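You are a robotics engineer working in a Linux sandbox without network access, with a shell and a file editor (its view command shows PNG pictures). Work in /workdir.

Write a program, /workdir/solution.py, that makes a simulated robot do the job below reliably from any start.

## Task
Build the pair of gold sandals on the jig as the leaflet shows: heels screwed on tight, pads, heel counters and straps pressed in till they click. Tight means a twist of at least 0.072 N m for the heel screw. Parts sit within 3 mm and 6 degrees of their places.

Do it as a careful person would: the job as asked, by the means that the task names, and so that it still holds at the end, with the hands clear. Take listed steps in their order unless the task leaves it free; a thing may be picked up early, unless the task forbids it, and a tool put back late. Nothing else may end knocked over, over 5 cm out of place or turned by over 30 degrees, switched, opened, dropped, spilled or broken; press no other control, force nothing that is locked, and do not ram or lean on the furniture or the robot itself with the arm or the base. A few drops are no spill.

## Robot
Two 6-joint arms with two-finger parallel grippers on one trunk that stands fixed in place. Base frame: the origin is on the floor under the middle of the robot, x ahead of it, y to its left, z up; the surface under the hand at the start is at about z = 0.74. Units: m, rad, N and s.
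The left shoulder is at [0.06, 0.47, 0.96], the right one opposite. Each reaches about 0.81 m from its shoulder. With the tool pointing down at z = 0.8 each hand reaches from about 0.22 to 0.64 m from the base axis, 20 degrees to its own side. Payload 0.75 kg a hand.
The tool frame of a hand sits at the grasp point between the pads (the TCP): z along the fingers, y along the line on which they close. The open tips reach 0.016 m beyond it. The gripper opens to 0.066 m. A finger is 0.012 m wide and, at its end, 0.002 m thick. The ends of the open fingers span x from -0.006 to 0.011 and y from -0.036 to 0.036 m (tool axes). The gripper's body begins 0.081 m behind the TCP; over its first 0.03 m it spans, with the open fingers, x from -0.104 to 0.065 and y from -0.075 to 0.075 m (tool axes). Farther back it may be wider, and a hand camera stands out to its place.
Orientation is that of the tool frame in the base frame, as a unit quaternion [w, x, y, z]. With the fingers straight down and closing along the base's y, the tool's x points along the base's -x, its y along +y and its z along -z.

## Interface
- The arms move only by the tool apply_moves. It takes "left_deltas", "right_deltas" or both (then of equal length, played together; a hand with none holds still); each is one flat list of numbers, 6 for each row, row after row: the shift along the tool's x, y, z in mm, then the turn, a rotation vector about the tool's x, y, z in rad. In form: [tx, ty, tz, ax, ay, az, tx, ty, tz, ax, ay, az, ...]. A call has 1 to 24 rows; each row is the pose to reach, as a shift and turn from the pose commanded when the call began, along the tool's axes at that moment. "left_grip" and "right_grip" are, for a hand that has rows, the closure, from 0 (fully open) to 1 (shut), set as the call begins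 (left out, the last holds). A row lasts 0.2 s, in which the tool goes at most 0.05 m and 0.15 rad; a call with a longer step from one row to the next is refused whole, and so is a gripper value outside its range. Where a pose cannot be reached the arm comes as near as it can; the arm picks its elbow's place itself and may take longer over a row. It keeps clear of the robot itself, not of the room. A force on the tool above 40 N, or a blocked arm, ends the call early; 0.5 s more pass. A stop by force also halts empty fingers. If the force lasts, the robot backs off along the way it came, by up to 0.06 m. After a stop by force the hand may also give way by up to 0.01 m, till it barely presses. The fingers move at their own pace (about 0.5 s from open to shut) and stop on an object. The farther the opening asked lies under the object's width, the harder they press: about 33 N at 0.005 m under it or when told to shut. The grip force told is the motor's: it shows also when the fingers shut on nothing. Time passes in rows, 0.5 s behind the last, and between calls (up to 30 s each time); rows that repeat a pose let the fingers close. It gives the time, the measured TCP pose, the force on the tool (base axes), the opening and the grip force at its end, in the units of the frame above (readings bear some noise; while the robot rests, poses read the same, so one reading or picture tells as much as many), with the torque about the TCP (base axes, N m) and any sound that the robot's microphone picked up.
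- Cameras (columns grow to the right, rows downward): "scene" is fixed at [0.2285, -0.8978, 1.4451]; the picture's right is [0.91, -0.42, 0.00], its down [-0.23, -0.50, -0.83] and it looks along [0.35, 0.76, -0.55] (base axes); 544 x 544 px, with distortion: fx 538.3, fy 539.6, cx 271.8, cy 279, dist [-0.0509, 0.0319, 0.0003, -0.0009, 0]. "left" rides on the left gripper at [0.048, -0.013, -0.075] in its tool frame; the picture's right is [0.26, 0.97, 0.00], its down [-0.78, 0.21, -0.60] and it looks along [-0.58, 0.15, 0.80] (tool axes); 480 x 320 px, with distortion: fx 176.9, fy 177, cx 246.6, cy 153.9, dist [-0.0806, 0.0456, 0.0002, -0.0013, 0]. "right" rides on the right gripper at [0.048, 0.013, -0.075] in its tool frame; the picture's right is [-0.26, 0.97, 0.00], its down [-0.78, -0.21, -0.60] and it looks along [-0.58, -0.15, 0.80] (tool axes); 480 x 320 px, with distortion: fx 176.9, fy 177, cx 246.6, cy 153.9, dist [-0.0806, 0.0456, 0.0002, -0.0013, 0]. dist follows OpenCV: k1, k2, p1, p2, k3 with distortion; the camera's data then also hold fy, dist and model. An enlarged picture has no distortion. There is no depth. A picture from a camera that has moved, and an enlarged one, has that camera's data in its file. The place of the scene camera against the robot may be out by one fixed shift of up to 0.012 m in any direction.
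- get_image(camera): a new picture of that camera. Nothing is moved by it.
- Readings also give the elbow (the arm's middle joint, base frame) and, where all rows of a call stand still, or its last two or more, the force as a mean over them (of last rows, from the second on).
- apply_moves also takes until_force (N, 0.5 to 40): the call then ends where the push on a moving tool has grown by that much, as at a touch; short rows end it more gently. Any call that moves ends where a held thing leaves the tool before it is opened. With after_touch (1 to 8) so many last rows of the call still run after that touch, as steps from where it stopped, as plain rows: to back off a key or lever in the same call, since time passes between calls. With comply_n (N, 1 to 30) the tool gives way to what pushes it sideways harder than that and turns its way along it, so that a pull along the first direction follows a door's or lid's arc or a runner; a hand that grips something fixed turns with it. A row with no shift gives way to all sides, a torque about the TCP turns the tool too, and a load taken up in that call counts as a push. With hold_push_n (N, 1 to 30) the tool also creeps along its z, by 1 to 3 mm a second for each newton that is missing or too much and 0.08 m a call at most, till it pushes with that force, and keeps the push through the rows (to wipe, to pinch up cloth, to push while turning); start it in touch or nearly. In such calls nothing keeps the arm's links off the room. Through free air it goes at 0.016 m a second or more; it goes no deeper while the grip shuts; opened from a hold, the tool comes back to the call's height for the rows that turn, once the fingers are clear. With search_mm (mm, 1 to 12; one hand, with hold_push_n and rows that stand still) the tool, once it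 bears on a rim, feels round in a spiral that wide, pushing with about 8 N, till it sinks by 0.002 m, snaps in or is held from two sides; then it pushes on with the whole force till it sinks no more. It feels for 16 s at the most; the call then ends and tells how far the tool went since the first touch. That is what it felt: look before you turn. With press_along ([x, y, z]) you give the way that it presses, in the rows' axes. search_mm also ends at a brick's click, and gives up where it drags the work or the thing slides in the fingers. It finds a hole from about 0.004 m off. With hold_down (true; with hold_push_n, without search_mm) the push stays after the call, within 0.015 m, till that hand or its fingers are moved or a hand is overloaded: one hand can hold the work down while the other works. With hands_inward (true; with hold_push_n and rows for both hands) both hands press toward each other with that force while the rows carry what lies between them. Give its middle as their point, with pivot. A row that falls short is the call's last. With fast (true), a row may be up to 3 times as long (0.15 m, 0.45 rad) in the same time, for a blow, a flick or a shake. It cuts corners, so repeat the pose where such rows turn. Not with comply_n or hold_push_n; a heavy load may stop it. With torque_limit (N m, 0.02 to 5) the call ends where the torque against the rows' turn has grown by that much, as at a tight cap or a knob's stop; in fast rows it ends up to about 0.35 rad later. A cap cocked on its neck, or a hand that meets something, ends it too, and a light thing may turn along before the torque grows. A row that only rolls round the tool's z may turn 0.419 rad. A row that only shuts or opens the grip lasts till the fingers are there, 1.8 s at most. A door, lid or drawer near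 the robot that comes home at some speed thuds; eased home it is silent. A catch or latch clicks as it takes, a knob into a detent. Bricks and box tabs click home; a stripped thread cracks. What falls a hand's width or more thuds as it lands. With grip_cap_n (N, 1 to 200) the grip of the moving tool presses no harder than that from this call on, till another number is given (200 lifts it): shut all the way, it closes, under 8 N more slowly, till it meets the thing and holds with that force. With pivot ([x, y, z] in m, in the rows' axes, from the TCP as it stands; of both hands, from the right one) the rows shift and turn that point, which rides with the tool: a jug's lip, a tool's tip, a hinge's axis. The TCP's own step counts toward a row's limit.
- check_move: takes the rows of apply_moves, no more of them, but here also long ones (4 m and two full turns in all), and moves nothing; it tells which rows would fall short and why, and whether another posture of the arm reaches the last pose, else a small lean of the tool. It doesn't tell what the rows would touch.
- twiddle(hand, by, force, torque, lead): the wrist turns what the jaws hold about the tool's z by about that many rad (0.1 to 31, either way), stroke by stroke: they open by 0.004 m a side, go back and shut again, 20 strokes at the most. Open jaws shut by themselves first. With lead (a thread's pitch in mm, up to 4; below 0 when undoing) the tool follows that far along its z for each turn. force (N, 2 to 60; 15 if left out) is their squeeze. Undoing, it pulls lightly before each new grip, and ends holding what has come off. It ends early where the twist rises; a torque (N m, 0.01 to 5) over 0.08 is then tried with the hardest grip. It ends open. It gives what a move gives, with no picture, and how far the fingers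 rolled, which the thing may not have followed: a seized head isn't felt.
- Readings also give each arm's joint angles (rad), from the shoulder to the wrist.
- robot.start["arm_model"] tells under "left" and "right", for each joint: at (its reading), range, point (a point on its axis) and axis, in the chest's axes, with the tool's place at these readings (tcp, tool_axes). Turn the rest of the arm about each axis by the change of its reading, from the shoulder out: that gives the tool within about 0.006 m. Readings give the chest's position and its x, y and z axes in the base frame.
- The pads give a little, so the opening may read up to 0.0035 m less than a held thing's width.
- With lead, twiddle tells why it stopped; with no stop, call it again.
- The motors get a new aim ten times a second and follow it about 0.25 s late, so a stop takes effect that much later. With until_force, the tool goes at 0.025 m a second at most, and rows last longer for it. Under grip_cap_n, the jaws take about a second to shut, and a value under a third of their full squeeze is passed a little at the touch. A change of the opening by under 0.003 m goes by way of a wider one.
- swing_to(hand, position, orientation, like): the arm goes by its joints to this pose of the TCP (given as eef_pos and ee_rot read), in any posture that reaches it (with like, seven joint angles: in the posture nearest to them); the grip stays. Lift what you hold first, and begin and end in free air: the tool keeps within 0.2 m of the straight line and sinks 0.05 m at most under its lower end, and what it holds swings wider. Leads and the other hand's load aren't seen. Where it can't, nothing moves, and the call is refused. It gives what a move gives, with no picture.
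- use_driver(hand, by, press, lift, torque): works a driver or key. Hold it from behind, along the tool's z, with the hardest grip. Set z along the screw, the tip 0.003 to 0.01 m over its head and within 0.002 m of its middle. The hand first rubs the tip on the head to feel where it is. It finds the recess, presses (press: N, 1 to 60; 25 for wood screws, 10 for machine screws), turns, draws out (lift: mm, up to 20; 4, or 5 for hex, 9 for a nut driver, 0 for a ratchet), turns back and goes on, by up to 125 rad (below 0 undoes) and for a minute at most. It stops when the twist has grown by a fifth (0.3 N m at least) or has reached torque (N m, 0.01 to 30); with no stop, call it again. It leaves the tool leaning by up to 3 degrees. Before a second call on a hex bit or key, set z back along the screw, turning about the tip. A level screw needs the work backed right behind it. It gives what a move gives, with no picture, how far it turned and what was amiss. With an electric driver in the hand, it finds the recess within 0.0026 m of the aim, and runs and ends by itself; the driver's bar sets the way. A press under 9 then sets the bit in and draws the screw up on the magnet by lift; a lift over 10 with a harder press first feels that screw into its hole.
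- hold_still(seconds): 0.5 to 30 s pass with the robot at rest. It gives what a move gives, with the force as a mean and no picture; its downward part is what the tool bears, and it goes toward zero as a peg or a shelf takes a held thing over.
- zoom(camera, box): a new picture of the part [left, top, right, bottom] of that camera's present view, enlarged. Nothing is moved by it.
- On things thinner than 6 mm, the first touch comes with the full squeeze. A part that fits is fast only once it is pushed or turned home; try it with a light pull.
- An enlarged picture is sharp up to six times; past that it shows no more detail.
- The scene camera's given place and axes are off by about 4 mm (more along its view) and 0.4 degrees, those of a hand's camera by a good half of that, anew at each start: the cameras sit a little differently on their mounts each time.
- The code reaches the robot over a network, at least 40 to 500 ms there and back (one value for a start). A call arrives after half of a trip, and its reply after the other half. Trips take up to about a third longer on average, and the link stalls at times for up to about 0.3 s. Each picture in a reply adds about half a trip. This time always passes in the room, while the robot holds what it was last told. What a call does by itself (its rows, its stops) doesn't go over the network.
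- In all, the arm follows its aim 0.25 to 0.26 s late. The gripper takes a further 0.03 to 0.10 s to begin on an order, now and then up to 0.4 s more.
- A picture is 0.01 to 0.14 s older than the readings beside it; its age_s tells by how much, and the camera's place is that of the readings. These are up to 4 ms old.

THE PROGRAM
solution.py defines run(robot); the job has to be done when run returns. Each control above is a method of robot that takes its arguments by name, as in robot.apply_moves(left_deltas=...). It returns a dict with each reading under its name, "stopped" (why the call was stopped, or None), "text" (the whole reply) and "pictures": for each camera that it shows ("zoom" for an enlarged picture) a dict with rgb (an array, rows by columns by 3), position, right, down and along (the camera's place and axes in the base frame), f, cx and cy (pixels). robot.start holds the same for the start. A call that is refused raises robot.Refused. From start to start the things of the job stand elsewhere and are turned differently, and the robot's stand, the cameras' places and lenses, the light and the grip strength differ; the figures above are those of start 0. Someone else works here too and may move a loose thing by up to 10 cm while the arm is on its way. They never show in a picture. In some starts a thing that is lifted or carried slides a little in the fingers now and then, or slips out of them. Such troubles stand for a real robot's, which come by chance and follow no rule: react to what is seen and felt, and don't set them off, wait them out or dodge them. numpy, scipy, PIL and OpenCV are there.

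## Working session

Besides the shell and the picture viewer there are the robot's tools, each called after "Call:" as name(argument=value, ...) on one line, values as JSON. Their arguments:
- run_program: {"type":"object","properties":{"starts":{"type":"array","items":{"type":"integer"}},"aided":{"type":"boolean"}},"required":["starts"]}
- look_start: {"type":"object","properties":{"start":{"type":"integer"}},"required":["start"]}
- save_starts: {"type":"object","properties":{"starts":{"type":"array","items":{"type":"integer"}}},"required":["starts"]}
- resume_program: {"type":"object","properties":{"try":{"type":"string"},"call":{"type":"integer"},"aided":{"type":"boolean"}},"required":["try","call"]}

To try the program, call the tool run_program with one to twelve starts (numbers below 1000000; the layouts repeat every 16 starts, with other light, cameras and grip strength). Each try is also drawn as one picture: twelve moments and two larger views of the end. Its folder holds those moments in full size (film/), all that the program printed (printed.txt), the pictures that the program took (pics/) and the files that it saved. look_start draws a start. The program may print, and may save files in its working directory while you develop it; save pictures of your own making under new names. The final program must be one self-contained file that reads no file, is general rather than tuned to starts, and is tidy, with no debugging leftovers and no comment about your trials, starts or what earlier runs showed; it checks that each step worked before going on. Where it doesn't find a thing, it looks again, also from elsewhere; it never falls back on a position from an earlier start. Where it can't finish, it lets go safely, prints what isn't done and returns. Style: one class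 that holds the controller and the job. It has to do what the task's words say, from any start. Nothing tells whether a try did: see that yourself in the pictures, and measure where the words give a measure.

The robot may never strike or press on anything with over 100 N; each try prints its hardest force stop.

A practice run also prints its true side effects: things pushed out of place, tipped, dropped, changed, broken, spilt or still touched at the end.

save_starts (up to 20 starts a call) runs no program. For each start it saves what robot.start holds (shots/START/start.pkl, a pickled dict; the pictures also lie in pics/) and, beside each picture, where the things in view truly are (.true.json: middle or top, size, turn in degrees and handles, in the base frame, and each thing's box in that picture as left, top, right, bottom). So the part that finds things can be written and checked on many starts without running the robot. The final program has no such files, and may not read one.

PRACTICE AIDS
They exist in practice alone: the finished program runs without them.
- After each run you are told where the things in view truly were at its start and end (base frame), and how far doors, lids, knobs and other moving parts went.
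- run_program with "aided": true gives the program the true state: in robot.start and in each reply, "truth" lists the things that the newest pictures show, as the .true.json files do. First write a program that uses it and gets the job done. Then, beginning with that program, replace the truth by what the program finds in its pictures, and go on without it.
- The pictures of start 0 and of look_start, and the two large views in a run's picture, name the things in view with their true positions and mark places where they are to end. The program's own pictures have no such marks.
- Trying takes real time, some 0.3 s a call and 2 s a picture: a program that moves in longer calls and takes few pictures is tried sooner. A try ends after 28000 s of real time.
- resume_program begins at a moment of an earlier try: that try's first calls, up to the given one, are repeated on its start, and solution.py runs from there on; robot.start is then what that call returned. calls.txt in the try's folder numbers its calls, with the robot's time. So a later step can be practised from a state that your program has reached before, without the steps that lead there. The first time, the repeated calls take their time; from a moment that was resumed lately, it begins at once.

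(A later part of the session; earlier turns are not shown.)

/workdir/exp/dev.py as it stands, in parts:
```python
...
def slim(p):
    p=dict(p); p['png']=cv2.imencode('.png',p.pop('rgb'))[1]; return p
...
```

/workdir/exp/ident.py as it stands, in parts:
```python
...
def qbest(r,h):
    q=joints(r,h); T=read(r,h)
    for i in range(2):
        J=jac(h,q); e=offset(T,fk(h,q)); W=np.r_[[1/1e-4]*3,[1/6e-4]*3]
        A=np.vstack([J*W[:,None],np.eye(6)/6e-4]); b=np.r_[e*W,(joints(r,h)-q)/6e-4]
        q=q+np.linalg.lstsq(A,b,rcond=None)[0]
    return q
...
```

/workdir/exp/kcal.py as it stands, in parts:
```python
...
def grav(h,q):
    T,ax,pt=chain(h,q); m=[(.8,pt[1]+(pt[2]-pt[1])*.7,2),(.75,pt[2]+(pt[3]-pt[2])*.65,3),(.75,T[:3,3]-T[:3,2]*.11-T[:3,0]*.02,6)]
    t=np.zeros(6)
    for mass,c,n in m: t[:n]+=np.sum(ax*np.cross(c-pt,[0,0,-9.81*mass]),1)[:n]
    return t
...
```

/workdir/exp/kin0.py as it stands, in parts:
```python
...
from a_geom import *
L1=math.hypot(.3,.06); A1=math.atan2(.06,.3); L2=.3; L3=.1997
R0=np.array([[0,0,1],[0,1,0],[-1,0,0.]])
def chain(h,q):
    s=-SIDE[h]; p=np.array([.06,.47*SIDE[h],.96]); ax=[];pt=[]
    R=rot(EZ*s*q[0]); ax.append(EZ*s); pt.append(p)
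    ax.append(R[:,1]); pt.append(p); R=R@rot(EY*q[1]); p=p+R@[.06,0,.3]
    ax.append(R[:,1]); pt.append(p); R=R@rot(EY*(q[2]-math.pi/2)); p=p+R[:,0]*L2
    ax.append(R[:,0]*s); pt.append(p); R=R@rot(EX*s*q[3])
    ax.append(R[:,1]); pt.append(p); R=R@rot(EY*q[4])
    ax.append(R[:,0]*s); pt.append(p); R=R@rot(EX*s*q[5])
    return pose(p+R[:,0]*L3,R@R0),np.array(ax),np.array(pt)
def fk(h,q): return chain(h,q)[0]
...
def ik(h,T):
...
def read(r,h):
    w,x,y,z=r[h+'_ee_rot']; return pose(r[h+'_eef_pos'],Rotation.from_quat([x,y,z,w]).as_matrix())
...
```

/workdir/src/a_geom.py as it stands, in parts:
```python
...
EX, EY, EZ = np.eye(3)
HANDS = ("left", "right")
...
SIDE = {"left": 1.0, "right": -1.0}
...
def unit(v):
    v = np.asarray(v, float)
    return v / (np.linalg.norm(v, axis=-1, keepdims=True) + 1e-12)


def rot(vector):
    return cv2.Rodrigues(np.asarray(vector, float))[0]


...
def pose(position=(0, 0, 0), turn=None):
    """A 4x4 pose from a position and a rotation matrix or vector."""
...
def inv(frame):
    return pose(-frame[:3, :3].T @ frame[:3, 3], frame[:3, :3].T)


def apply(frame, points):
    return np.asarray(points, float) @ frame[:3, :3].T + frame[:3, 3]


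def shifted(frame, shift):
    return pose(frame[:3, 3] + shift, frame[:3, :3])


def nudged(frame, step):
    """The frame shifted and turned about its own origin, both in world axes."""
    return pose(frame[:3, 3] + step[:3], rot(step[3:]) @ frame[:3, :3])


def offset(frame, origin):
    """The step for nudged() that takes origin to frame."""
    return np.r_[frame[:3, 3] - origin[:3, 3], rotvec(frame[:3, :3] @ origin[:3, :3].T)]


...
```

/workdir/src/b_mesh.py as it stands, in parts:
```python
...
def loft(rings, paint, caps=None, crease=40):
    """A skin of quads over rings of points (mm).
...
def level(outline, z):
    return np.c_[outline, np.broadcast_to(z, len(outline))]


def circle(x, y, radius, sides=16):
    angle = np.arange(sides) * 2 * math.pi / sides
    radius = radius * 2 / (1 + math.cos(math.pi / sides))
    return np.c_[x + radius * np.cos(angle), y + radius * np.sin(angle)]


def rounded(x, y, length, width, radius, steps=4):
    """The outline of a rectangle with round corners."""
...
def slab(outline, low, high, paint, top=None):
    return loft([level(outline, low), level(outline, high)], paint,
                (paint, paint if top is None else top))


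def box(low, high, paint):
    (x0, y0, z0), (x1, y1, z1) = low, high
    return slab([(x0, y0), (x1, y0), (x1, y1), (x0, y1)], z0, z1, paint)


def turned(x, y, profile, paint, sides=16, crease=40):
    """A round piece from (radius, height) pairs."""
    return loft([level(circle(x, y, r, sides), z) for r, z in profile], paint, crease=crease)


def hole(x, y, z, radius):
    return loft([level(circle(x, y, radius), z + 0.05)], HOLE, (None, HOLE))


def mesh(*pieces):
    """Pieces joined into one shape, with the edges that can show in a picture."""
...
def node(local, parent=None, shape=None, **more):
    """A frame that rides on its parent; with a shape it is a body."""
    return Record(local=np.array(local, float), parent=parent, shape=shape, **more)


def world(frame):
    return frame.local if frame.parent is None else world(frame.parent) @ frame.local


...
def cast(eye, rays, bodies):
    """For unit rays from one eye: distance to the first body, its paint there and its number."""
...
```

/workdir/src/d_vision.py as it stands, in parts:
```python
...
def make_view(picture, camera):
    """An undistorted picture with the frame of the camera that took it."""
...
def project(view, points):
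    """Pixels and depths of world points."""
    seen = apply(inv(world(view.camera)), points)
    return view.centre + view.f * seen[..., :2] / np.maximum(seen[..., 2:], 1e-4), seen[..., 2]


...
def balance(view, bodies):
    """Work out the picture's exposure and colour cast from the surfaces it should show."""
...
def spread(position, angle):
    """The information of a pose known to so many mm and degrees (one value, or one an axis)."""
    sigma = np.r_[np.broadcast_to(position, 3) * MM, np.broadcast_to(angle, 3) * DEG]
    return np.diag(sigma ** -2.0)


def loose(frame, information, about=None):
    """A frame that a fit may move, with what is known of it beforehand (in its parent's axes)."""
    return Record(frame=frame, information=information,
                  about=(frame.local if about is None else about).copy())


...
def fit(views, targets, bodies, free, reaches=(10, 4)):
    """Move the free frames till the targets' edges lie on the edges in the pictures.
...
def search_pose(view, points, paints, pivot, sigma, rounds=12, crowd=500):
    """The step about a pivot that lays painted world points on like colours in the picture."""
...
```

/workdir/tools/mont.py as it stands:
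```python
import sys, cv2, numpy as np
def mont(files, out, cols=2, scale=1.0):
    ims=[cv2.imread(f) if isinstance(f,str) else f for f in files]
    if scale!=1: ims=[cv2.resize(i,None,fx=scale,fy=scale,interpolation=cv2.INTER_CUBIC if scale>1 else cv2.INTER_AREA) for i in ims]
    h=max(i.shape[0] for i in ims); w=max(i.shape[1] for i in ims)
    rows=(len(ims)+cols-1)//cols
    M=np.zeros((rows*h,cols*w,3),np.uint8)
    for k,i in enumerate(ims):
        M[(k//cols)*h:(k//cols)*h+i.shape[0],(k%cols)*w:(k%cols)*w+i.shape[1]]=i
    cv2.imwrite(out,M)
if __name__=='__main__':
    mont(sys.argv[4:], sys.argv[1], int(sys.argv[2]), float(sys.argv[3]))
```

```bash
cd /workdir/exp && export OMP_NUM_THREADS=1 && sed -i 's/L1=math.hypot(.3,.06); A1=math.atan2(.06,.3)/L1=math.hypot(.3,.05955); A1=math.atan2(.05955,.3)/; s/R@\[.06,0,.3\]/R@[.05955,0,.3]/' kin0.py && python3 ident.py | grep "fk err" | head -3; cat > kcal2.py <<'EOF'
from kcal import *
from scipy.optimize import least_squares
M0={'left':pose([.048,-.013,-.075],[-.5443,-.4189,1.2644]),'right':pose([.048,.013,-.075],[-.4485,-.5834,1.759])}
for s in(10,5,7):
  for h in HANDS:
    M=[(r,c0,c) for ss,hh,r,c0,c in meta if ss==s and hh==h]
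    for mode in range(3):
      def src(r,c0,x):
        if mode==0: return qbest(r,h)
        if mode==1: return ik(h,read(r,h))
        return ik(h,shifted(c0,x[12:15])@inv(M0[h]))
      def res(x): return np.concatenate([offset(c,fk(h,src(r,c0,x)+x[:6])@nudged(M0[h],x[6:12]))*W for r,c0,c in M]+[x/np.r_[[.05]*6,[.003]*3,[.004]*3,[.003]*3]])
      o=least_squares(res,np.zeros(15)); e=o.fun[:-15].reshape(-1,6)/W*1e3
      print(s,h,mode,np.sqrt((e**2).mean(0)),o.x*1e3)
EOF
python3 kcal2.py
```

```text
1 left fk err [ 0.1  -0.    0.    0.02 -0.91  0.84] [0.27 0.27 0.27 1.17 1.29 1.2 ]
1 right fk err [ 0.01  0.08 -0.06 -0.04 -0.53 -0.95] [0.25 0.28 0.31 1.09 1.08 1.34]
2 left fk err [ 0.15  0.02 -0.06 -0.15 -0.55  0.89] [0.25 0.26 0.27 0.98 1.31 1.16]
10 left 0 [0.52 0.82 1.11 2.25 2.06 1.76] [  6.88  12.33 -11.06 -32.72  17.31 -23.93  -2.52  -2.85   1.09  -2.65  -4.9    0.45   0.     0.     0.  ]
10 left 1 [0.51 0.84 1.11 2.09 2.12 1.69] [  6.86  12.12 -10.83 -32.74  17.14 -24.44  -2.59  -2.87   1.07  -2.86  -4.28   0.46   0.     0.     0.  ]
10 left 2 [0.47 0.47 0.99 2.14 2.1  1.52] [  6.47   8.15  -2.69 -33.56  14.87 -25.78  -1.9   -2.92   0.9   -2.82  -5.38   0.46   1.79  -0.52   1.21]
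10 right 0 [2.37 2.7  2.81 6.04 4.56 4.64] [-39.66  19.35 -35.36  56.35  82.73 -27.19   1.04   0.6    1.9    2.61   4.65  -0.2    0.     0.     0.  ]
10 right 1 [2.36 2.67 2.79 6.02 4.43 4.53] [-39.81  19.52 -35.54  56.41  82.97 -27.74   1.03   0.57   1.84   2.28   5.02  -0.2    0.     0.     0.  ]
10 right 2 [0.5  0.42 0.4  1.51 1.71 0.89] [-15.93  -4.25   3.14  59.53  66.78  -9.19   3.22   1.5   -1.53   1.9    1.69  -0.11  15.34  -3.23  -0.99]
5 left 0 [0.77 0.54 0.29 1.83 1.55 1.3 ] [-14.5   -3.76   4.93  37.22   1.27 -48.41   0.63   0.03   0.38  -0.02  -0.78   0.29   0.     0.     0.  ]
5 left 1 [0.78 0.54 0.28 1.8  1.69 1.39] [-14.49  -3.41   4.73  37.33   1.32 -48.81   0.61   0.07   0.24  -0.02  -0.54   0.29   0.     0.     0.  ]
5 left 2 [0.19 0.21 0.25 1.41 0.81 0.65] [ -9.38  -3.31   0.5   37.66   5.37 -42.96   0.71  -0.55  -0.04   0.07  -0.64   0.31   0.26   3.51  -1.1 ]
5 right 0 [2.01 1.55 2.1  1.73 2.43 1.58] [  1.53  21.02 -28.24 -15.27  43.89  50.9   -4.22  -0.94   2.34  -5.32   2.23   0.31   0.     0.     0.  ]
5 right 1 [2.05 1.57 2.12 1.65 2.58 1.51] [  1.64  20.92 -28.25 -15.52  43.88  50.86  -4.31  -0.96   2.31  -5.32   3.11   0.31   0.     0.     0.  ]
5 right 2 [0.25 0.38 0.33 1.27 1.46 0.61] [  3.92  -2.46   3.21 -14.17  39.96  51.01  -3.67  -0.82   2.59  -4.97   0.65   0.31   8.55   1.82  -0.92]
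7 left 0 [0.35 0.33 0.27 0.75 1.34 1.11] [  5.62  -2.86   3.64  -8.53  -7.95 -15.88  -1.5   -0.37   1.2   -0.26  -3.64   0.17   0.     0.     0.  ]
7 left 1 [0.34 0.33 0.27 0.73 1.55 1.14] [  5.53  -3.02   3.98  -8.21  -8.28 -16.42  -1.53  -0.34   1.16  -0.29  -3.27   0.17   0.     0.     0.  ]
7 left 2 [0.16 0.19 0.23 0.53 0.91 0.38] [  2.86  -2.38  -1.16  -8.01  -4.86 -18.28  -1.23  -0.75   0.74  -0.18  -3.44   0.21  -3.32  -0.28  -0.64]
7 right 0 [1.52 1.25 0.97 4.41 4.22 3.36] [-41.53 -11.67  12.96 114.66  -9.11  51.27  -1.63  -1.59   2.97  -0.96  -2.71   0.43   0.     0.     0.  ]
7 right 1 [1.52 1.25 0.97 4.61 4.34 3.33] [-41.74 -11.93  13.35 115.14  -9.62  50.54  -1.65  -1.6    2.95  -0.58  -2.25   0.42   0.     0.     0.  ]
7 right 2 [0.44 0.49 0.83 1.64 2.75 1.34] [-28.11  -1.97  -6.06 114.85  -2.34  64.58  -1.1   -0.39   3.47  -0.39  -3.54   0.42  -0.62  -7.04  -0.41]
```

```bash
cd /workdir/exp && export OMP_NUM_THREADS=1 && cat > kcal2.py <<'EOF'
from kcal import *
from scipy.optimize import least_squares
M0={'left':pose([.048,-.013,-.075],[-.5443,-.4189,1.2644]),'right':pose([.048,.013,-.075],[-.4485,-.5834,1.759])}
for s in(10,5,7):
  for h in HANDS:
    M=[(qbest(r,h),c0,c,r) for ss,hh,r,c0,c in meta if ss==s and hh==h]
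    bias=np.mean([c0[:3,3]-(read(r,h)@M0[h])[:3,3] for q,c0,c,r in M],0)
    for mode in range(3):
      def src(q,c0,x):
        if mode==0: return q
        if mode==1: return ik(h,shifted(c0,-bias)@inv(M0[h]))
        return q+grav(h,q)*x[15:21]
      def res(x): return np.concatenate([offset(c,shifted(fk(h,src(q,c0,x)+x[:6])@nudged(M0[h],x[6:12]),x[12:15]))*W for q,c0,c,r in M]+[x/np.r_[[.05]*6,[.003]*3,[.004]*3,[.02]*3,[.005]*6]])
      o=least_squares(res,np.zeros(21),x_scale=.01); e=o.fun[:-21].reshape(-1,6)/W*1e3
      print(s,h,mode,np.sqrt((e**2).mean(0)),(o.x*1e3).round(1)[:15 if mode<2 else 21] if mode!=1 else bias*1e3)
EOF
python3 kcal2.py
```

```text
10 left 0 [0.43 0.43 1.   2.04 2.18 1.39] [  6.4   7.1  -2.8 -32.7  15.1 -24.8  -2.2  -2.5   0.9  -2.3  -5.2   0.4   1.2  -1.9  -0.2]
10 left 1 [0.47 0.48 0.98 2.17 2.11 1.46] [-0.3  -1.18 -0.83]
10 left 2 [0.36 0.35 0.94 1.68 1.91 1.53] [  6.7   7.8 -27.3 -33.4  14.5 -24.1  -2.2  -2.5   0.6  -2.   -4.4   0.4   1.3  -2.   -0.5  -0.   -0.2   7.3  -5.9   0.1   3.9]
10 right 0 [0.48 0.47 0.48 2.13 1.89 1.7 ] [-15.8  -3.5   1.7  60.   66.9  -9.6   2.9   1.2  -1.5   1.6   2.2  -0.1  14.   -3.1  -1.5]
10 right 1 [0.53 0.48 0.41 2.22 1.87 1.28] [-0.9   0.03 -0.58]
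10 right 2 [0.46 0.47 0.47 1.92 1.66 1.55] [-15.4  -4.4   6.1  59.8  67.4  -9.2   2.9   1.2  -1.9   1.3   2.3  -0.1  14.2  -3.1  -2.    0.    0.1  -1.1  -1.4  -8.8  -2.3]
5 left 0 [0.24 0.2  0.23 1.67 1.09 0.81] [-10.1  -3.4  -0.6  36.6   4.3 -42.9   0.5  -0.2  -0.2  -0.   -0.4   0.3   0.5   2.5  -2.1]
5 left 1 [0.19 0.21 0.25 1.43 0.81 0.63] [ 1.04 -0.7  -0.66]
5 left 2 [0.25 0.22 0.21 1.43 1.11 0.76] [-10.1  -2.7  -8.   36.1   4.1 -42.9   0.5  -0.2  -0.4  -0.2  -0.4   0.3   0.5   2.4  -2.3  -0.   -0.1   2.1  -4.6   0.3  -0.2]
5 right 0 [0.28 0.38 0.32 1.58 1.55 0.83] [  3.4  -3.4   2.4 -15.1  39.6  51.1  -3.8  -1.1   2.3  -5.8   1.2   0.3   7.9   1.6  -2.2]
5 right 1 [0.27 0.4  0.32 1.19 1.29 0.64] [-0.24 -0.72 -0.47]
5 right 2 [0.3  0.39 0.32 1.38 1.31 0.91] [  3.5  -3.2  -3.5 -15.9  39.9  51.2  -3.7  -1.1   2.   -5.8   1.5   0.3   7.9   1.7  -2.5   0.   -0.    1.6  -5.3  -3.9  -0.1]
7 left 0 [0.18 0.17 0.26 0.57 1.03 0.64] [  2.7  -2.1  -0.9  -8.4  -4.6 -18.5  -1.5  -0.3   0.7  -0.3  -3.1   0.2  -1.6  -0.5  -1.4]
7 left 1 [0.16 0.19 0.23 0.53 0.91 0.38] [ 2.14  0.07 -0.99]
7 left 2 [0.18 0.17 0.26 0.54 1.03 0.61] [  2.7  -2.5   1.   -8.3  -4.4 -18.5  -1.5  -0.3   0.7  -0.5  -3.2   0.2  -1.5  -0.6  -1.4  -0.    0.   -0.5   0.7  -1.4  -1.8]
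7 right 0 [0.4  0.4  0.84 1.5  2.9  1.52] [-29.1  -3.6  -6.9 115.7  -2.1  65.5  -1.5  -0.8   3.2  -0.9  -3.7   0.5  -0.8  -7.8  -2.2]
7 right 1 [0.4  0.45 0.81 1.47 2.61 1.53] [ 0.2  -1.58 -0.62]
7 right 2 [0.46 0.41 0.79 1.29 2.08 1.7 ] [-28.6  -1.1 -17.2 115.9  -3.2  65.7  -1.5  -0.8   2.9  -0.9  -3.7   0.5  -0.7  -7.9  -2.1   0.   -0.3   3.3   0.7 -12.9  -6.5]
```

```bash
cd /workdir
cat > src/e_arm.py <<'EOF'
from a_geom import *  # DEV


# ---------------------------------------------------------------- arms

UPPER_ARM = np.array([0.05955, 0.0, 0.3])
FOREARM, WRIST = 0.3, 0.1997
TOOL_AXES = np.array([[0.0, 0, 1], [0, 1, 0], [-1, 0, 0]])
DOWN = np.diag([-1.0, 1, -1])
JOINT_LOW = np.array([-1.4, -0.9, 0.42, -2.0, 0.22, -2.9])
JOINT_HIGH = np.array([1.5, 1.17, 2.75, 2.0, 2.05, 2.9])
STIFFNESS = np.array([43.0, 63, 210, 10.4, 37, 10.4])


def chain(hand, joints):
    """The tool's pose from the shoulder, with each joint's axis and a point on it."""
    sign = -SIDE[hand]
    steps = ((EZ * sign, 0, np.zeros(3)), (EY, 0, UPPER_ARM), (EY, -math.pi / 2, EX * FOREARM),
             (EX * sign, 0, np.zeros(3)), (EY, 0, np.zeros(3)), (EX * sign, 0, EX * WRIST))
    turn, point, axes, points = np.eye(3), np.zeros(3), [], []
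    for angle, (axis, zero, link) in zip(joints, steps):
        axes.append(turn @ axis)
        points.append(point)
        turn = turn @ rot(axis * (angle + zero))
        point = point + turn @ link
    return pose(point, turn @ TOOL_AXES), np.array(axes), np.array(points)


def forward(hand, joints):
    return chain(hand, joints)[0]


def jacobian(hand, joints):
    tool, axes, points = chain(hand, joints)
    return np.vstack([np.cross(axes, tool[:3, 3] - points).T, axes.T])


def inverse(hand, tools):
    """Joint angles (elbow up, wrist bent down) for tool poses given from the shoulder."""
    sign, upper = -SIDE[hand], np.linalg.norm(UPPER_ARM)
    x, y, z = np.moveaxis(tools[..., :3, 3] - tools[..., :3, 2] * WRIST, -1, 0)
    swing, reach = np.arctan2(y, x), np.sqrt(x * x + y * y + z * z)
    rise = np.arcsin(z / reach)
    shoulder = np.arccos(np.clip((upper ** 2 + reach ** 2 - FOREARM ** 2) / (2 * upper * reach), -1, 1))
    pitch = np.arcsin(np.clip(upper * np.sin(shoulder) / FOREARM, -1, 1)) - rise
    lift = math.atan2(UPPER_ARM[2], UPPER_ARM[0]) - rise - shoulder
    ahead = np.stack([np.cos(swing) * np.cos(pitch), np.sin(swing) * np.cos(pitch), -np.sin(pitch)], -1)
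    aside = np.stack([-np.sin(swing), np.cos(swing), 0 * swing], -1)
    rest = np.stack([ahead, aside, np.cross(ahead, aside)], -2) @ tools[..., :3, :3] @ TOOL_AXES.T
    return np.stack([sign * swing, lift, pitch - lift + math.pi / 2,
                     sign * np.arctan2(rest[..., 1, 0], -rest[..., 2, 0]),
                     np.arccos(np.clip(rest[..., 0, 0], -1, 1)),
                     sign * np.arctan2(rest[..., 0, 1], rest[..., 0, 2])], -1)


def leeway(joints):
    """How far the joints are from the nearest end of their useful range (rad)."""
    return np.minimum(joints - JOINT_LOW, JOINT_HIGH - joints).min(-1)


def lag(hand, joints):
    """How far a command must lie from the joints: the sag, and the friction either way."""
    tool, axes, points = chain(hand, joints)
    masses = ((0.8, 0.3 * points[1] + 0.7 * points[2], 2), (0.75, 0.35 * points[2] + 0.65 * points[3], 3),
              (0.75, apply(tool, (-0.02, 0, -0.11)), 6))
    load = np.zeros(6)
    for mass, centre, count in masses:
        load[:count] += np.sum(axes * np.cross(centre - points, -9.81 * mass * EZ), 1)[:count]
    sag = -load * (0, 2.9, 1.05, 4.0, 3.0, 0)
    friction = np.array([2.5, 5.0, 5.5, 2.5, 3.2, 4.0]) + np.abs(load) * (0, 1.5, 0, 0, 0, 0)
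    return sag * 1e-3, friction * 1e-3
EOF
cd exp; cat > ident3.py <<'EOF'
from ident import *
from kcal import grav
rows=[]
for s in [1,2,3,4]:
    log=pickle.load(open(f'/workdir/runs/004_start{s}/log.pkl','rb'))
    for h in HANDS:
        qp=None
        for kind,cmd,r in log:
            q=qbest(r,h)
            if qp is not None and kind=='move': rows.append((s*2+(h=='left'),grav(h,q),ik(h,cmd[h])-q,q-qp))
            qp=q
S,G,E,D=map(np.array,zip(*rows))
for j in range(6):
    k=abs(D[:,j])>.002; sg=np.sign(D[k,j]); A=np.c_[G[k,j],sg,sg*abs(G[k,j])]; x=np.linalg.lstsq(A,E[k,j]*1e3,rcond=1e-6)[0]; e=E[k,j]*1e3-A@x
    print(j,k.sum(),G[:,j].min().round(2),G[:,j].max().round(2),x,e.std().round(2),np.array([np.mean((e*sg)[S[k]==s]) for s in np.unique(S)]))
EOF
python3 ident3.py
```

```text
0 295 0.0 0.0 [0.  2.2 0. ] 1.66 [ 0.14  0.16 -0.1  -0.87  0.75 -0.5   0.34  0.17]
1 82 3.87 7.62 [-3.43  8.87  1.27] 3.99 [ 0.47 -0.8  -0.64 -0.24  1.39 -0.39 -0.5   0.81]
2 223 2.88 3.87 [-1.61  8.92 -1.07] 2.86 [-0.22 -0.12  0.64  0.03  0.19 -0.21 -0.41  0.26]
3 337 -0.0 0.12 [-0.07  2.    9.04] 2.91 [-0.65  0.78  0.06 -0.26 -0.57  0.58  0.89 -0.86]
4 315 -0.02 0.47 [-6.09  3.22 -2.6 ] 3.36 [ 1.52 -0.4   0.3   0.18 -0.28 -0.77 -0.61  0.29]
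5 345 -0.01 0.02 [ -0.12   2.5  -11.79] 3.81 [-0.    0.86  0.61  0.5  -0.38 -0.07 -0.39 -1.13]
```

```bash
cd /workdir && python3 - <<'EOF'
p='src/e_arm.py'; s=open(p).read()
s=s.replace("(0, 2.9, 1.05, 4.0, 3.0, 0)","(0, 3.75, 1.6, 0, 6.0, 0)").replace("np.array([2.5, 5.0, 5.5, 2.5, 3.2, 4.0]) + np.abs(load) * (0, 1.5, 0, 0, 0, 0)","np.array([2.2, 2.5, 5.3, 2.3, 2.8, 2.5]) + np.abs(load) * (0, 2.55, 0, 0, 0, 0)")
open(p,'w').write(s)
EOF
cat > src/c_models.py <<'EOF'
from b_mesh import *  # DEV


# ---------------------------------------------------------------- the kit's shapes (mm)
# The world frame lies on the table under the middle of the board: x towards the toes, z up.

MAT_TOP, JIG_TOP, SOCKET_TOP = 9.0, 17.0, 22.8
SOCKET_X, SOCKET_Y = -76.0, 55.0
SEAT_TOP, TOE_TOP = 53.0, 8.0
SOLE_HOLES = {"screw": (0, 0), "dowel": (14, 0), "counter": (7, 20.5), "wide": (124, 30.5),
              "bow": (168, 24.5)}


def table_shape():
    return mesh(box((-200, -570, -30), (500, 1500, 0), TABLE))


def board_shape():
    pieces = [slab(rounded(0, 0, 339.4, 839.2, 0, 1), 0, MAT_TOP, BROWN, MAT)]
    holders = [(-30, 375, 18, 67, -30, 24.5)]
    for side in (1, -1):
        holders += [(120, side * 285, 18, 67, 120, 24.5), (40, side * 285, 18, 79, 40, 30.5),
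                    (-49, side * 285, 46, 59, -35, 20.5)]
        pieces.append(slab(rounded(-76, side * 180, 28.5, 27.5, 2, 3), MAT_TOP, 54, BROWN, WOOD))
        pieces.append(slab(circle(-125, side * 285, 9.8), MAT_TOP, 17, BROWN, WOOD))
    for x, y, length, width, hole_x, hole_y in holders:
        pieces.append(slab(rounded(x, y, length, width, 3.4), MAT_TOP, 16.85, BROWN, WOOD))
        pieces += [hole(hole_x, y + side * hole_y, 16.9, 2.85) for side in (1, -1)]
    return mesh(*pieces)


def jig_shape():
    rings = [level(rounded(15, 0, 270 - 2 * inset, 216 - 2 * inset, 2.5 - inset, 3), z)
             for inset, z in ((0, MAT_TOP), (0, 15), (0.6, 16.4), (2, JIG_TOP))]
    pieces = [loft(rings, JIG, crease=80)]
    spokes = circle(0, 0, 1, 32)
    square = spokes / np.abs(spokes).max(1)[:, None] * 26.8
    pocket = np.minimum(spokes * 18.65, (16.1, np.inf))
    for side in (1, -1):
        middle = (SOCKET_X, side * SOCKET_Y)
        rings = [level(square + middle, JIG_TOP), level(square + middle, SOCKET_TOP),
                 level(pocket + middle, SOCKET_TOP), level(pocket + middle, JIG_TOP)]
        pieces.append(loft(rings, [ANY, WHITE, ANY], (None, None)))
        pieces += [turned(70, side * y, [(3.3, JIG_TOP), (3.3, 21.6), (2.6, 23.4), (1.3, 24.5)],
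                          WHITE, 12, 80) for y in (14.2, 95.8)]
    return mesh(*pieces)


def sole_profile():
    """The sole's inner edge, outer edge and underside along its length, from the screw hole."""
    length = np.array([0, 1, 4, 10, 20, 35, 50, 65, 80, 95, 110, 125, 140, 155, 170, 185, 200, 215,
                       228, 236, 239.3, 240])
    inner = [-1.2, -6.3, -14.1, -20, -24.8, -26.8, -26.35, -25.2, -20.3, -18.25, -23.2, -31.1, -35.75,
             -37, -35.7, -34.15, -30.8, -26.1, -23.3, -17.8, -14, -12]
    outer = [1.2, 6.3, 14.1, 20, 24.8, 26.8, 26.35, 26.6, 28.3, 30.3, 31.9, 33.9, 35.7, 37, 35.7,
             34.15, 30.8, 22.4, 10, -0.9, -7.4, -9.1]
    edges = CubicSpline(np.arccos(1 - length / 120), np.c_[inner, outer])
    under = PchipInterpolator(np.array([0, 50, 60, 75, 90, 105, 120, 135, 150, 240]) - 29,
                              [45, 45, 44.4, 38, 27.2, 15.3, 5.4, 0.3, 0, 0])
    return lambda x: edges(np.arccos(1 - (x + 29) / 120)), under


def sole_shape(side):
    edges, under = sole_profile()
    x = np.r_[0.15, 1.2, 3.3, 6.5, 11, 17, 24, 32, np.arange(42, 213, 8.5), 220, 227, 232, 236, 238.5,
              239.8] - 29
    rim = np.r_[np.c_[x, edges(x)[:, 0]], np.c_[x, edges(x)[:, 1]][::-1]]
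    inward = unit(unit(np.roll(rim, -1, 0) - rim) + unit(rim - np.roll(rim, 1, 0))) @ [[0, 1], [-1, 0]]
    welt = np.interp(rim[:, 0] + 29, [0, 10, 30, 200, 230, 240], [0.2, 2.8, 3.7, 5.4, 0.5, 0.1])
    rings = []
    for inset, z in ((0.8, 0), (0, 6.6), (welt[:, None], 8)):
        ring = rim + inward * inset
        rings.append(level(ring * (1, side), under(ring[:, 0]) + z))
    holes = {(x, sign * y) for x, y in SOLE_HOLES.values() for sign in (1, -1)}
    return mesh(loft(rings, GOLD, (GOLD, CREAM), 85),
                *(hole(x, y, float(under(x)) + 8, 2.56) for x, y in sorted(holes)))


def pad_shape():
    return mesh(turned(0, 0, [(14.5, 0), (14.5, 8)], WHITE, 32))


def finger_shape(side):
    sections = ((17, -7, 11, 4), (-40, -27, 27, 20), (-50, -33, 33, 25), (-81, -33, 33, 25))
    return mesh(loft([level([(x0, -side), (x1, -side), (x1, side * y), (x0, side * y)], z)
                      for z, x0, x1, y in sections], BLACK))
EOF
cat > exp/collect.py <<'EOF'
from dev import *
from c_models import *
from e_arm import *
MOUNT={'left':pose([.048,-.013,-.075],[-.5443,-.4189,1.2644]),'right':pose([.048,.013,-.075],[-.4485,-.5834,1.759])}
class C:
    def __init__(s,robot):
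        s.robot=robot; s.B=np.array([t for t in robot.start['truth'] if 'board' in t['name']][0]['centre']); s.B[2]=.74
        s.table=node(np.eye(4),shape=table_shape()); s.T=[node(np.eye(4),shape=board_shape()),node(np.eye(4),shape=jig_shape())]+[node(pose((-.076,k*.18,.009)),shape=sole_shape(k)) for k in(1,-1)]
        s.x={h:np.zeros(15) for h in HANDS}; s.obs={h:[] for h in HANDS}; s.q={}; s.gap={}; s.note(robot.start); s.log=[]
        s.fing=[finger_shape(k) for k in(1,-1)]
        g=np.stack(np.meshgrid(np.arange(-.195,.21,.012),np.arange(-.47,.47,.012)),-1).reshape(-1,2)
        eye=np.array([0,0,5.]); rays=unit(level(g,0)-eye); d,p,_=cast(eye,rays,[s.table]+s.T); k=np.isin(p,(TABLE,MAT,JIG,WHITE,WOOD,CREAM))
        s.pts,s.pp=(eye+rays*d[:,None])[k],p[k]
    def note(s,r):
        s.r=r
        for h in HANDS:
            w,x,y,z=r[h+'_ee_rot']; T=pose(np.array(r[h+'_eef_pos'])-[.06,.47*SIDE[h],.96],Rotation.from_quat([x,y,z,w]).as_matrix()); s.q[h]=inverse(h,T); s.gap[h]=r[h+'_finger_gap']
    def base(s,h,x): return np.array([.06,.47*SIDE[h],.96])-s.B+x[12:15]
    def cam(s,h,q,x): return shifted(forward(h,q+x[:6]),s.base(h,x))@nudged(MOUNT[h],x[6:12])
    def ik(s,h,T): return inverse(h,shifted(T,-s.base(h,s.x[h])))-s.x[h][:6]
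    def swing(s,h,T):
        q=s.ik(h,T); q=q+lag(h,q)[0]; T=shifted(forward(h,q),[.06,.47*SIDE[h],.96]); x,y,z,w=Rotation.from_matrix(T[:3,:3]).as_quat()
        s.note(s.robot.swing_to(hand=h,position=T[:3,3].tolist(),orientation=[w,x,y,z],like=np.insert(q,2,0).tolist()))
    def grip(s,h,g): s.note(s.robot.apply_moves(**{h+'_deltas':[0]*6,h+'_grip':g}))
    def pic(s,h,box): return s.robot.zoom(camera=h,box=[int(v) for v in box])['pictures']['zoom']
    def look(s,h,target=None,size=.05,tag=None):
        from scipy.optimize import least_squares
        x=s.x[h]; cam=node(s.cam(h,s.q[h],x)); tool=node(inv(nudged(MOUNT[h],x[6:12])),cam)
        bodies=[s.table]+s.T+[node(pose((0,k*s.gap[h]/2,0)),tool,f) for k,f in zip((1,-1),s.fing)]
        pics=[s.pic(h,[0,0,480,320])]; v=make_view(pics[0],cam); n=len(s.obs[h])
        if n<2:
            piv=world(tool)[:3,3]; st,sc=search_pose(v,s.pts,s.pp,piv,[.008]*3+[.05]*3,crowd=200); cam.local=inv(nudged(pose(piv),st)@pose(-piv))@cam.local
        balance(v,bodies); r=fit([v],s.T,bodies,[loose(cam,spread(10,3) if n<4 else spread(1,.3))],(10,5,4) if n<4 else (4,))
        if r.found.sum()>200:
            s.obs[h].append((s.q[h],cam.local.copy(),np.linalg.cholesky(np.linalg.inv(r.covariance[0]*4+np.linalg.inv(spread(.3,.08)))).T))
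            f=lambda x:np.concatenate([W@offset(c,s.cam(h,q,x)) for q,c,W in s.obs[h]]+[x/np.r_[.03,.01,.01,.06,.06,.06,[.003]*3,[.004]*3,[.01]*3]])
            s.x[h]=least_squares(f,x,x_scale=.01,loss='soft_l1',f_scale=2).x
        if target is not None:
            u,d=project(v,target); w=np.clip(size*v.f/d,27,150); pics.append(s.pic(h,np.clip([u[0]-1.5*w,u[1]-w,u[0]+1.5*w,u[1]+w],0,[480,320]*2)))
        s.log.append(dict(h=h,q=s.q[h],gap=s.gap[h],cam=cam.local.copy(),pics=[slim(p) for p in pics],tag=tag,found=r.found.sum()))
    def aim(s,h,target,az,el,dist):
        best=None
        d=-np.array([np.cos(az)*np.cos(el),np.sin(az)*np.cos(el),np.sin(el)])
        for roll in np.arange(0,6.28,.26):
            a=unit(np.cross(d,EX+.3*EY)); R=rot(d*roll)@np.c_[a,np.cross(d,a),d]@rot(EX*-.42)
            T=pose(target-d*dist,R)@inv(MOUNT[h]); q=s.ik(h,T)
            pts=apply(T,[(0,.036,.016),(0,-.036,.016)]+[(x,y,z) for x in(-.104,.065) for y in(-.06,.06) for z in(-.081,-.13)]+[(0,0,-.2)])
            if leeway(q)>0 and pts[:,2].min()>.07 and not np.any((abs(pts[:,1])<.23)&(pts[:,0]>.17+pts[:,2]*.6)):
                c=abs(q-s.q[h]).max()-2*min(leeway(q),.3)
                if best is None or c<best[0]: best=(c,T)
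        return best and best[1]
    def go(s,h,T):
        T0=shifted(forward(h,s.q[h]+s.x[h][:6]),s.base(h,s.x[h]))
        for X in(T0,T):
            if X[2,3]<.15:
                X=shifted(X,EZ*(.16-X[2,3]))
                if leeway(s.ik(h,X))>-.1: s.swing(h,X)
        s.swing(h,T); s.note(s.robot.hold_still(seconds=.5))
    def park(s,h): s.go(h,pose(np.array([.25,.55*SIDE[h],1.1])-s.B,DOWN))
def run(robot):
    c=C(robot); rng=np.random.default_rng(1)
    for h in HANDS: c.look(h)
    c.park('right')
    for h in HANDS:
        k=SIDE[h]
        for y,az,el in((.3,3.14,1.2),(.15,k*2.2,1.),(.25,k*1.2,1.1),(.1,k*2.6,.9)):
            T=c.aim(h,np.array([0,k*y,0]),az,el,.3)
            if T is not None: c.go(h,T); c.look(h)
        for t in robot.start['truth']:
            P=np.array(t['centre'])-c.B
            if t['name'] not in('block heel','heel counter','wide strap','bow strap','heel screw','heel pad') or P[1]*k<0: continue
            n=0
            for az,els in [(a,(.5,.7,.9,1.1)) for a in np.arange(5)*1.257+rng.uniform(0,1)]+[(3,(1.45,))]:
                if t['name']=='heel pad' and n>=2: break
                for el in els:
                    T=c.aim(h,P,az,el,.19 if el<.8 else .17)
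                    if T is not None: break
                if T is None: continue
                try: c.go(h,T)
                except robot.Refused as e: print(e); continue
                c.look(h,P,max(t['size'])*.62,t); n+=1
        c.go(h,pose((0,k*.3,.12),DOWN))
        for g in(0,.3,.6,.9):
            c.grip(h,g); c.log.append(dict(h=h,q=c.q[h],gap=c.gap[h],tag='finger',pics=[slim(c.pic(h,b)) for b in([0,0,480,320],[165,70,325,177])]))
        c.grip(h,0)
        if h=='left': c.park(h)
    pickle.dump((c.log,c.x,c.B,robot.start['truth']),open('log.pkl','wb'))
EOF
cat > solution.py <<'EOF'
import os; os.environ['OMP_NUM_THREADS']='1'
import sys; sys.path.insert(0,'/workdir/exp')
from collect import run
EOF
```

```text
(no output)
```

Call:
run_program(starts=[9,6,12], aided=true)

```text
start 9: the program ran to its end; ended at 525 s after 408 calls; force stops 0; side effects: none; picture: runs/006_start9/film.png
truly, at the start (base frame, m): block heel middle [0.59, 0.418, 0.76], turned 179.0 degrees; left sandal sole middle [0.455, 0.12, 0.775], turned -90.0 degrees; block heel middle [0.682, 0.217, 0.765], turned 72.0 degrees; right sandal sole middle [0.455, -0.24, 0.775], turned -90.0 degrees; heel screw middle [0.3, 0.156, 0.758], turned 115.0 degrees; heel pad middle [0.315, 0.225, 0.761], turned -90.0 degrees; heel counter middle [0.359, 0.44, 0.76], turned -147.0 degrees; wide strap middle [0.538, 0.21, 0.76], turned -61.0 degrees; bow strap middle [0.531, 0.401, 0.76], turned 86.0 degrees; heel screw middle [0.282, 0.326, 0.758], turned 28.0 degrees; heel pad middle [0.315, -0.345, 0.761], turned -90.0 degrees; heel counter middle [0.583, -0.418, 0.77], turned -94.0 degrees; wide strap middle [0.48, -0.345, 0.775], turned -90.0 degrees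; bow strap middle [0.609, -0.365, 0.753], turned 11.0 degrees; sandal jig middle [0.455, -0.06, 0.756], turned -90.0 degrees; sandal kit board middle [0.44, -0.06, 0.767], turned -90.0 degrees
truly, at the end (base frame, m): block heel middle [0.59, 0.418, 0.76], turned 179.0 degrees; left sandal sole middle [0.455, 0.12, 0.775], turned -90.0 degrees; block heel middle [0.682, 0.217, 0.765], turned 72.0 degrees; right sandal sole middle [0.455, -0.24, 0.775], turned -90.0 degrees; heel screw middle [0.3, 0.156, 0.758], turned 115.0 degrees; heel pad middle [0.315, 0.225, 0.761], turned -90.0 degrees; heel counter middle [0.359, 0.44, 0.76], turned -147.0 degrees; wide strap middle [0.538, 0.21, 0.76], turned -61.0 degrees; bow strap middle [0.531, 0.401, 0.76], turned 86.0 degrees; heel screw middle [0.282, 0.326, 0.758], turned 28.0 degrees; heel pad middle [0.315, -0.345, 0.761], turned -90.0 degrees; heel counter middle [0.583, -0.418, 0.77], turned -94.0 degrees; wide strap middle [0.48, -0.345, 0.775], turned -90.0 degrees; bow strap middle [0.609, -0.365, 0.753], turned 11.0 degrees; cross screwdriver middle [0.44, -0.438, 0.764], turned 0.0 degrees; sandal jig middle [0.455, -0.06, 0.756], turned -90.0 degrees
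it found no way there; nothing moved

start 6: the program ran to its end; ended at 448 s after 441 calls; force stops 0; side effects: none; picture: runs/006_start6/film.png
truly, at the start (base frame, m): block heel middle [0.339, 0.504, 0.765], turned -179.0 degrees; left sandal sole middle [0.405, 0.22, 0.775], turned -90.0 degrees; block heel middle [0.483, 0.546, 0.765], turned -64.0 degrees; right sandal sole middle [0.405, -0.14, 0.775], turned -90.0 degrees; heel screw middle [0.266, 0.382, 0.758], turned -14.0 degrees; heel pad middle [0.265, 0.325, 0.761], turned -90.0 degrees; heel counter middle [0.565, 0.545, 0.76], turned -173.0 degrees; wide strap middle [0.362, 0.415, 0.773], turned 53.0 degrees; bow strap middle [0.51, 0.379, 0.769], turned 127.0 degrees; heel screw middle [0.395, 0.349, 0.758], turned 162.0 degrees; heel pad middle [0.265, -0.245, 0.761], turned -90.0 degrees; heel counter middle [0.582, -0.271, 0.761], turned 153.0 degrees; wide strap middle [0.445, -0.257, 0.773], turned 158.0 degrees; bow strap middle [0.347, -0.296, 0.769], turned -178.0 degrees; sandal jig middle [0.405, 0.04, 0.756], turned -90.0 degrees; sandal kit board middle [0.39, 0.04, 0.767], turned -90.0 degrees
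truly, at the end (base frame, m): block heel middle [0.339, 0.504, 0.765], turned -179.0 degrees; left sandal sole middle [0.405, 0.22, 0.775], turned -90.0 degrees; block heel middle [0.483, 0.546, 0.765], turned -64.0 degrees; right sandal sole middle [0.405, -0.14, 0.775], turned -90.0 degrees; heel screw middle [0.266, 0.382, 0.758], turned -14.0 degrees; heel pad middle [0.265, 0.325, 0.761], turned -90.0 degrees; heel counter middle [0.565, 0.545, 0.76], turned -173.0 degrees; wide strap middle [0.362, 0.415, 0.773], turned 53.0 degrees; bow strap middle [0.51, 0.379, 0.769], turned 127.0 degrees; heel screw middle [0.395, 0.349, 0.758], turned 162.0 degrees; heel counter middle [0.582, -0.271, 0.761], turned 153.0 degrees; wide strap middle [0.445, -0.257, 0.773], turned 158.0 degrees; bow strap middle [0.347, -0.296, 0.769], turned -178.0 degrees; cross screwdriver middle [0.39, -0.338, 0.764], turned 0.0 degrees; sandal jig middle [0.405, 0.04, 0.756], turned -90.0 degrees; sandal kit board middle [0.39, 0.04, 0.767], turned -90.0 degrees

start 12: the program ran to its end; ended at 333 s after 361 calls; force stops 0; side effects: none; picture: runs/006_start12/film.png
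truly, at the start (base frame, m): block heel middle [0.408, 0.523, 0.765], turned -102.0 degrees; left sandal sole middle [0.505, 0.22, 0.775], turned -90.0 degrees; block heel middle [0.491, 0.504, 0.76], turned -157.0 degrees; right sandal sole middle [0.505, -0.14, 0.775], turned -90.0 degrees; heel pad middle [0.365, 0.325, 0.761], turned -90.0 degrees; heel counter middle [0.385, 0.389, 0.77], turned 150.0 degrees; wide strap middle [0.554, 0.32, 0.773], turned -88.0 degrees; bow strap middle [0.695, 0.362, 0.76], turned 166.0 degrees; heel screw middle [0.551, 0.536, 0.743], turned -16.0 degrees; heel pad middle [0.365, -0.245, 0.761], turned -90.0 degrees; heel counter middle [0.503, -0.256, 0.77], turned 105.0 degrees; wide strap middle [0.671, -0.329, 0.755], turned -20.0 degrees; bow strap middle [0.647, -0.232, 0.756], turned -23.0 degrees; sandal jig middle [0.505, 0.04, 0.756], turned -90.0 degrees; sandal kit board middle [0.49, 0.04, 0.767], turned -90.0 degrees; cross screwdriver middle [0.49, -0.338, 0.764], turned 0.0 degrees
truly, at the end (base frame, m): block heel middle [0.408, 0.523, 0.765], turned -102.0 degrees; left sandal sole middle [0.505, 0.22, 0.775], turned -90.0 degrees; block heel middle [0.491, 0.504, 0.76], turned -157.0 degrees; right sandal sole middle [0.505, -0.14, 0.775], turned -90.0 degrees; heel pad middle [0.365, 0.325, 0.761], turned -90.0 degrees; heel counter middle [0.385, 0.389, 0.77], turned 150.0 degrees; wide strap middle [0.554, 0.32, 0.773], turned -88.0 degrees; bow strap middle [0.695, 0.362, 0.76], turned 166.0 degrees; heel pad middle [0.365, -0.245, 0.761], turned -90.0 degrees; heel counter middle [0.503, -0.256, 0.77], turned 105.0 degrees; wide strap middle [0.671, -0.329, 0.755], turned -20.0 degrees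; bow strap middle [0.647, -0.232, 0.756], turned -23.0 degrees; cross screwdriver middle [0.49, -0.338, 0.764], turned 0.0 degrees; sandal jig middle [0.505, 0.04, 0.756], turned -90.0 degrees; sandal kit board middle [0.49, 0.04, 0.767], turned -90.0 degrees
it found no way there; nothing moved
```

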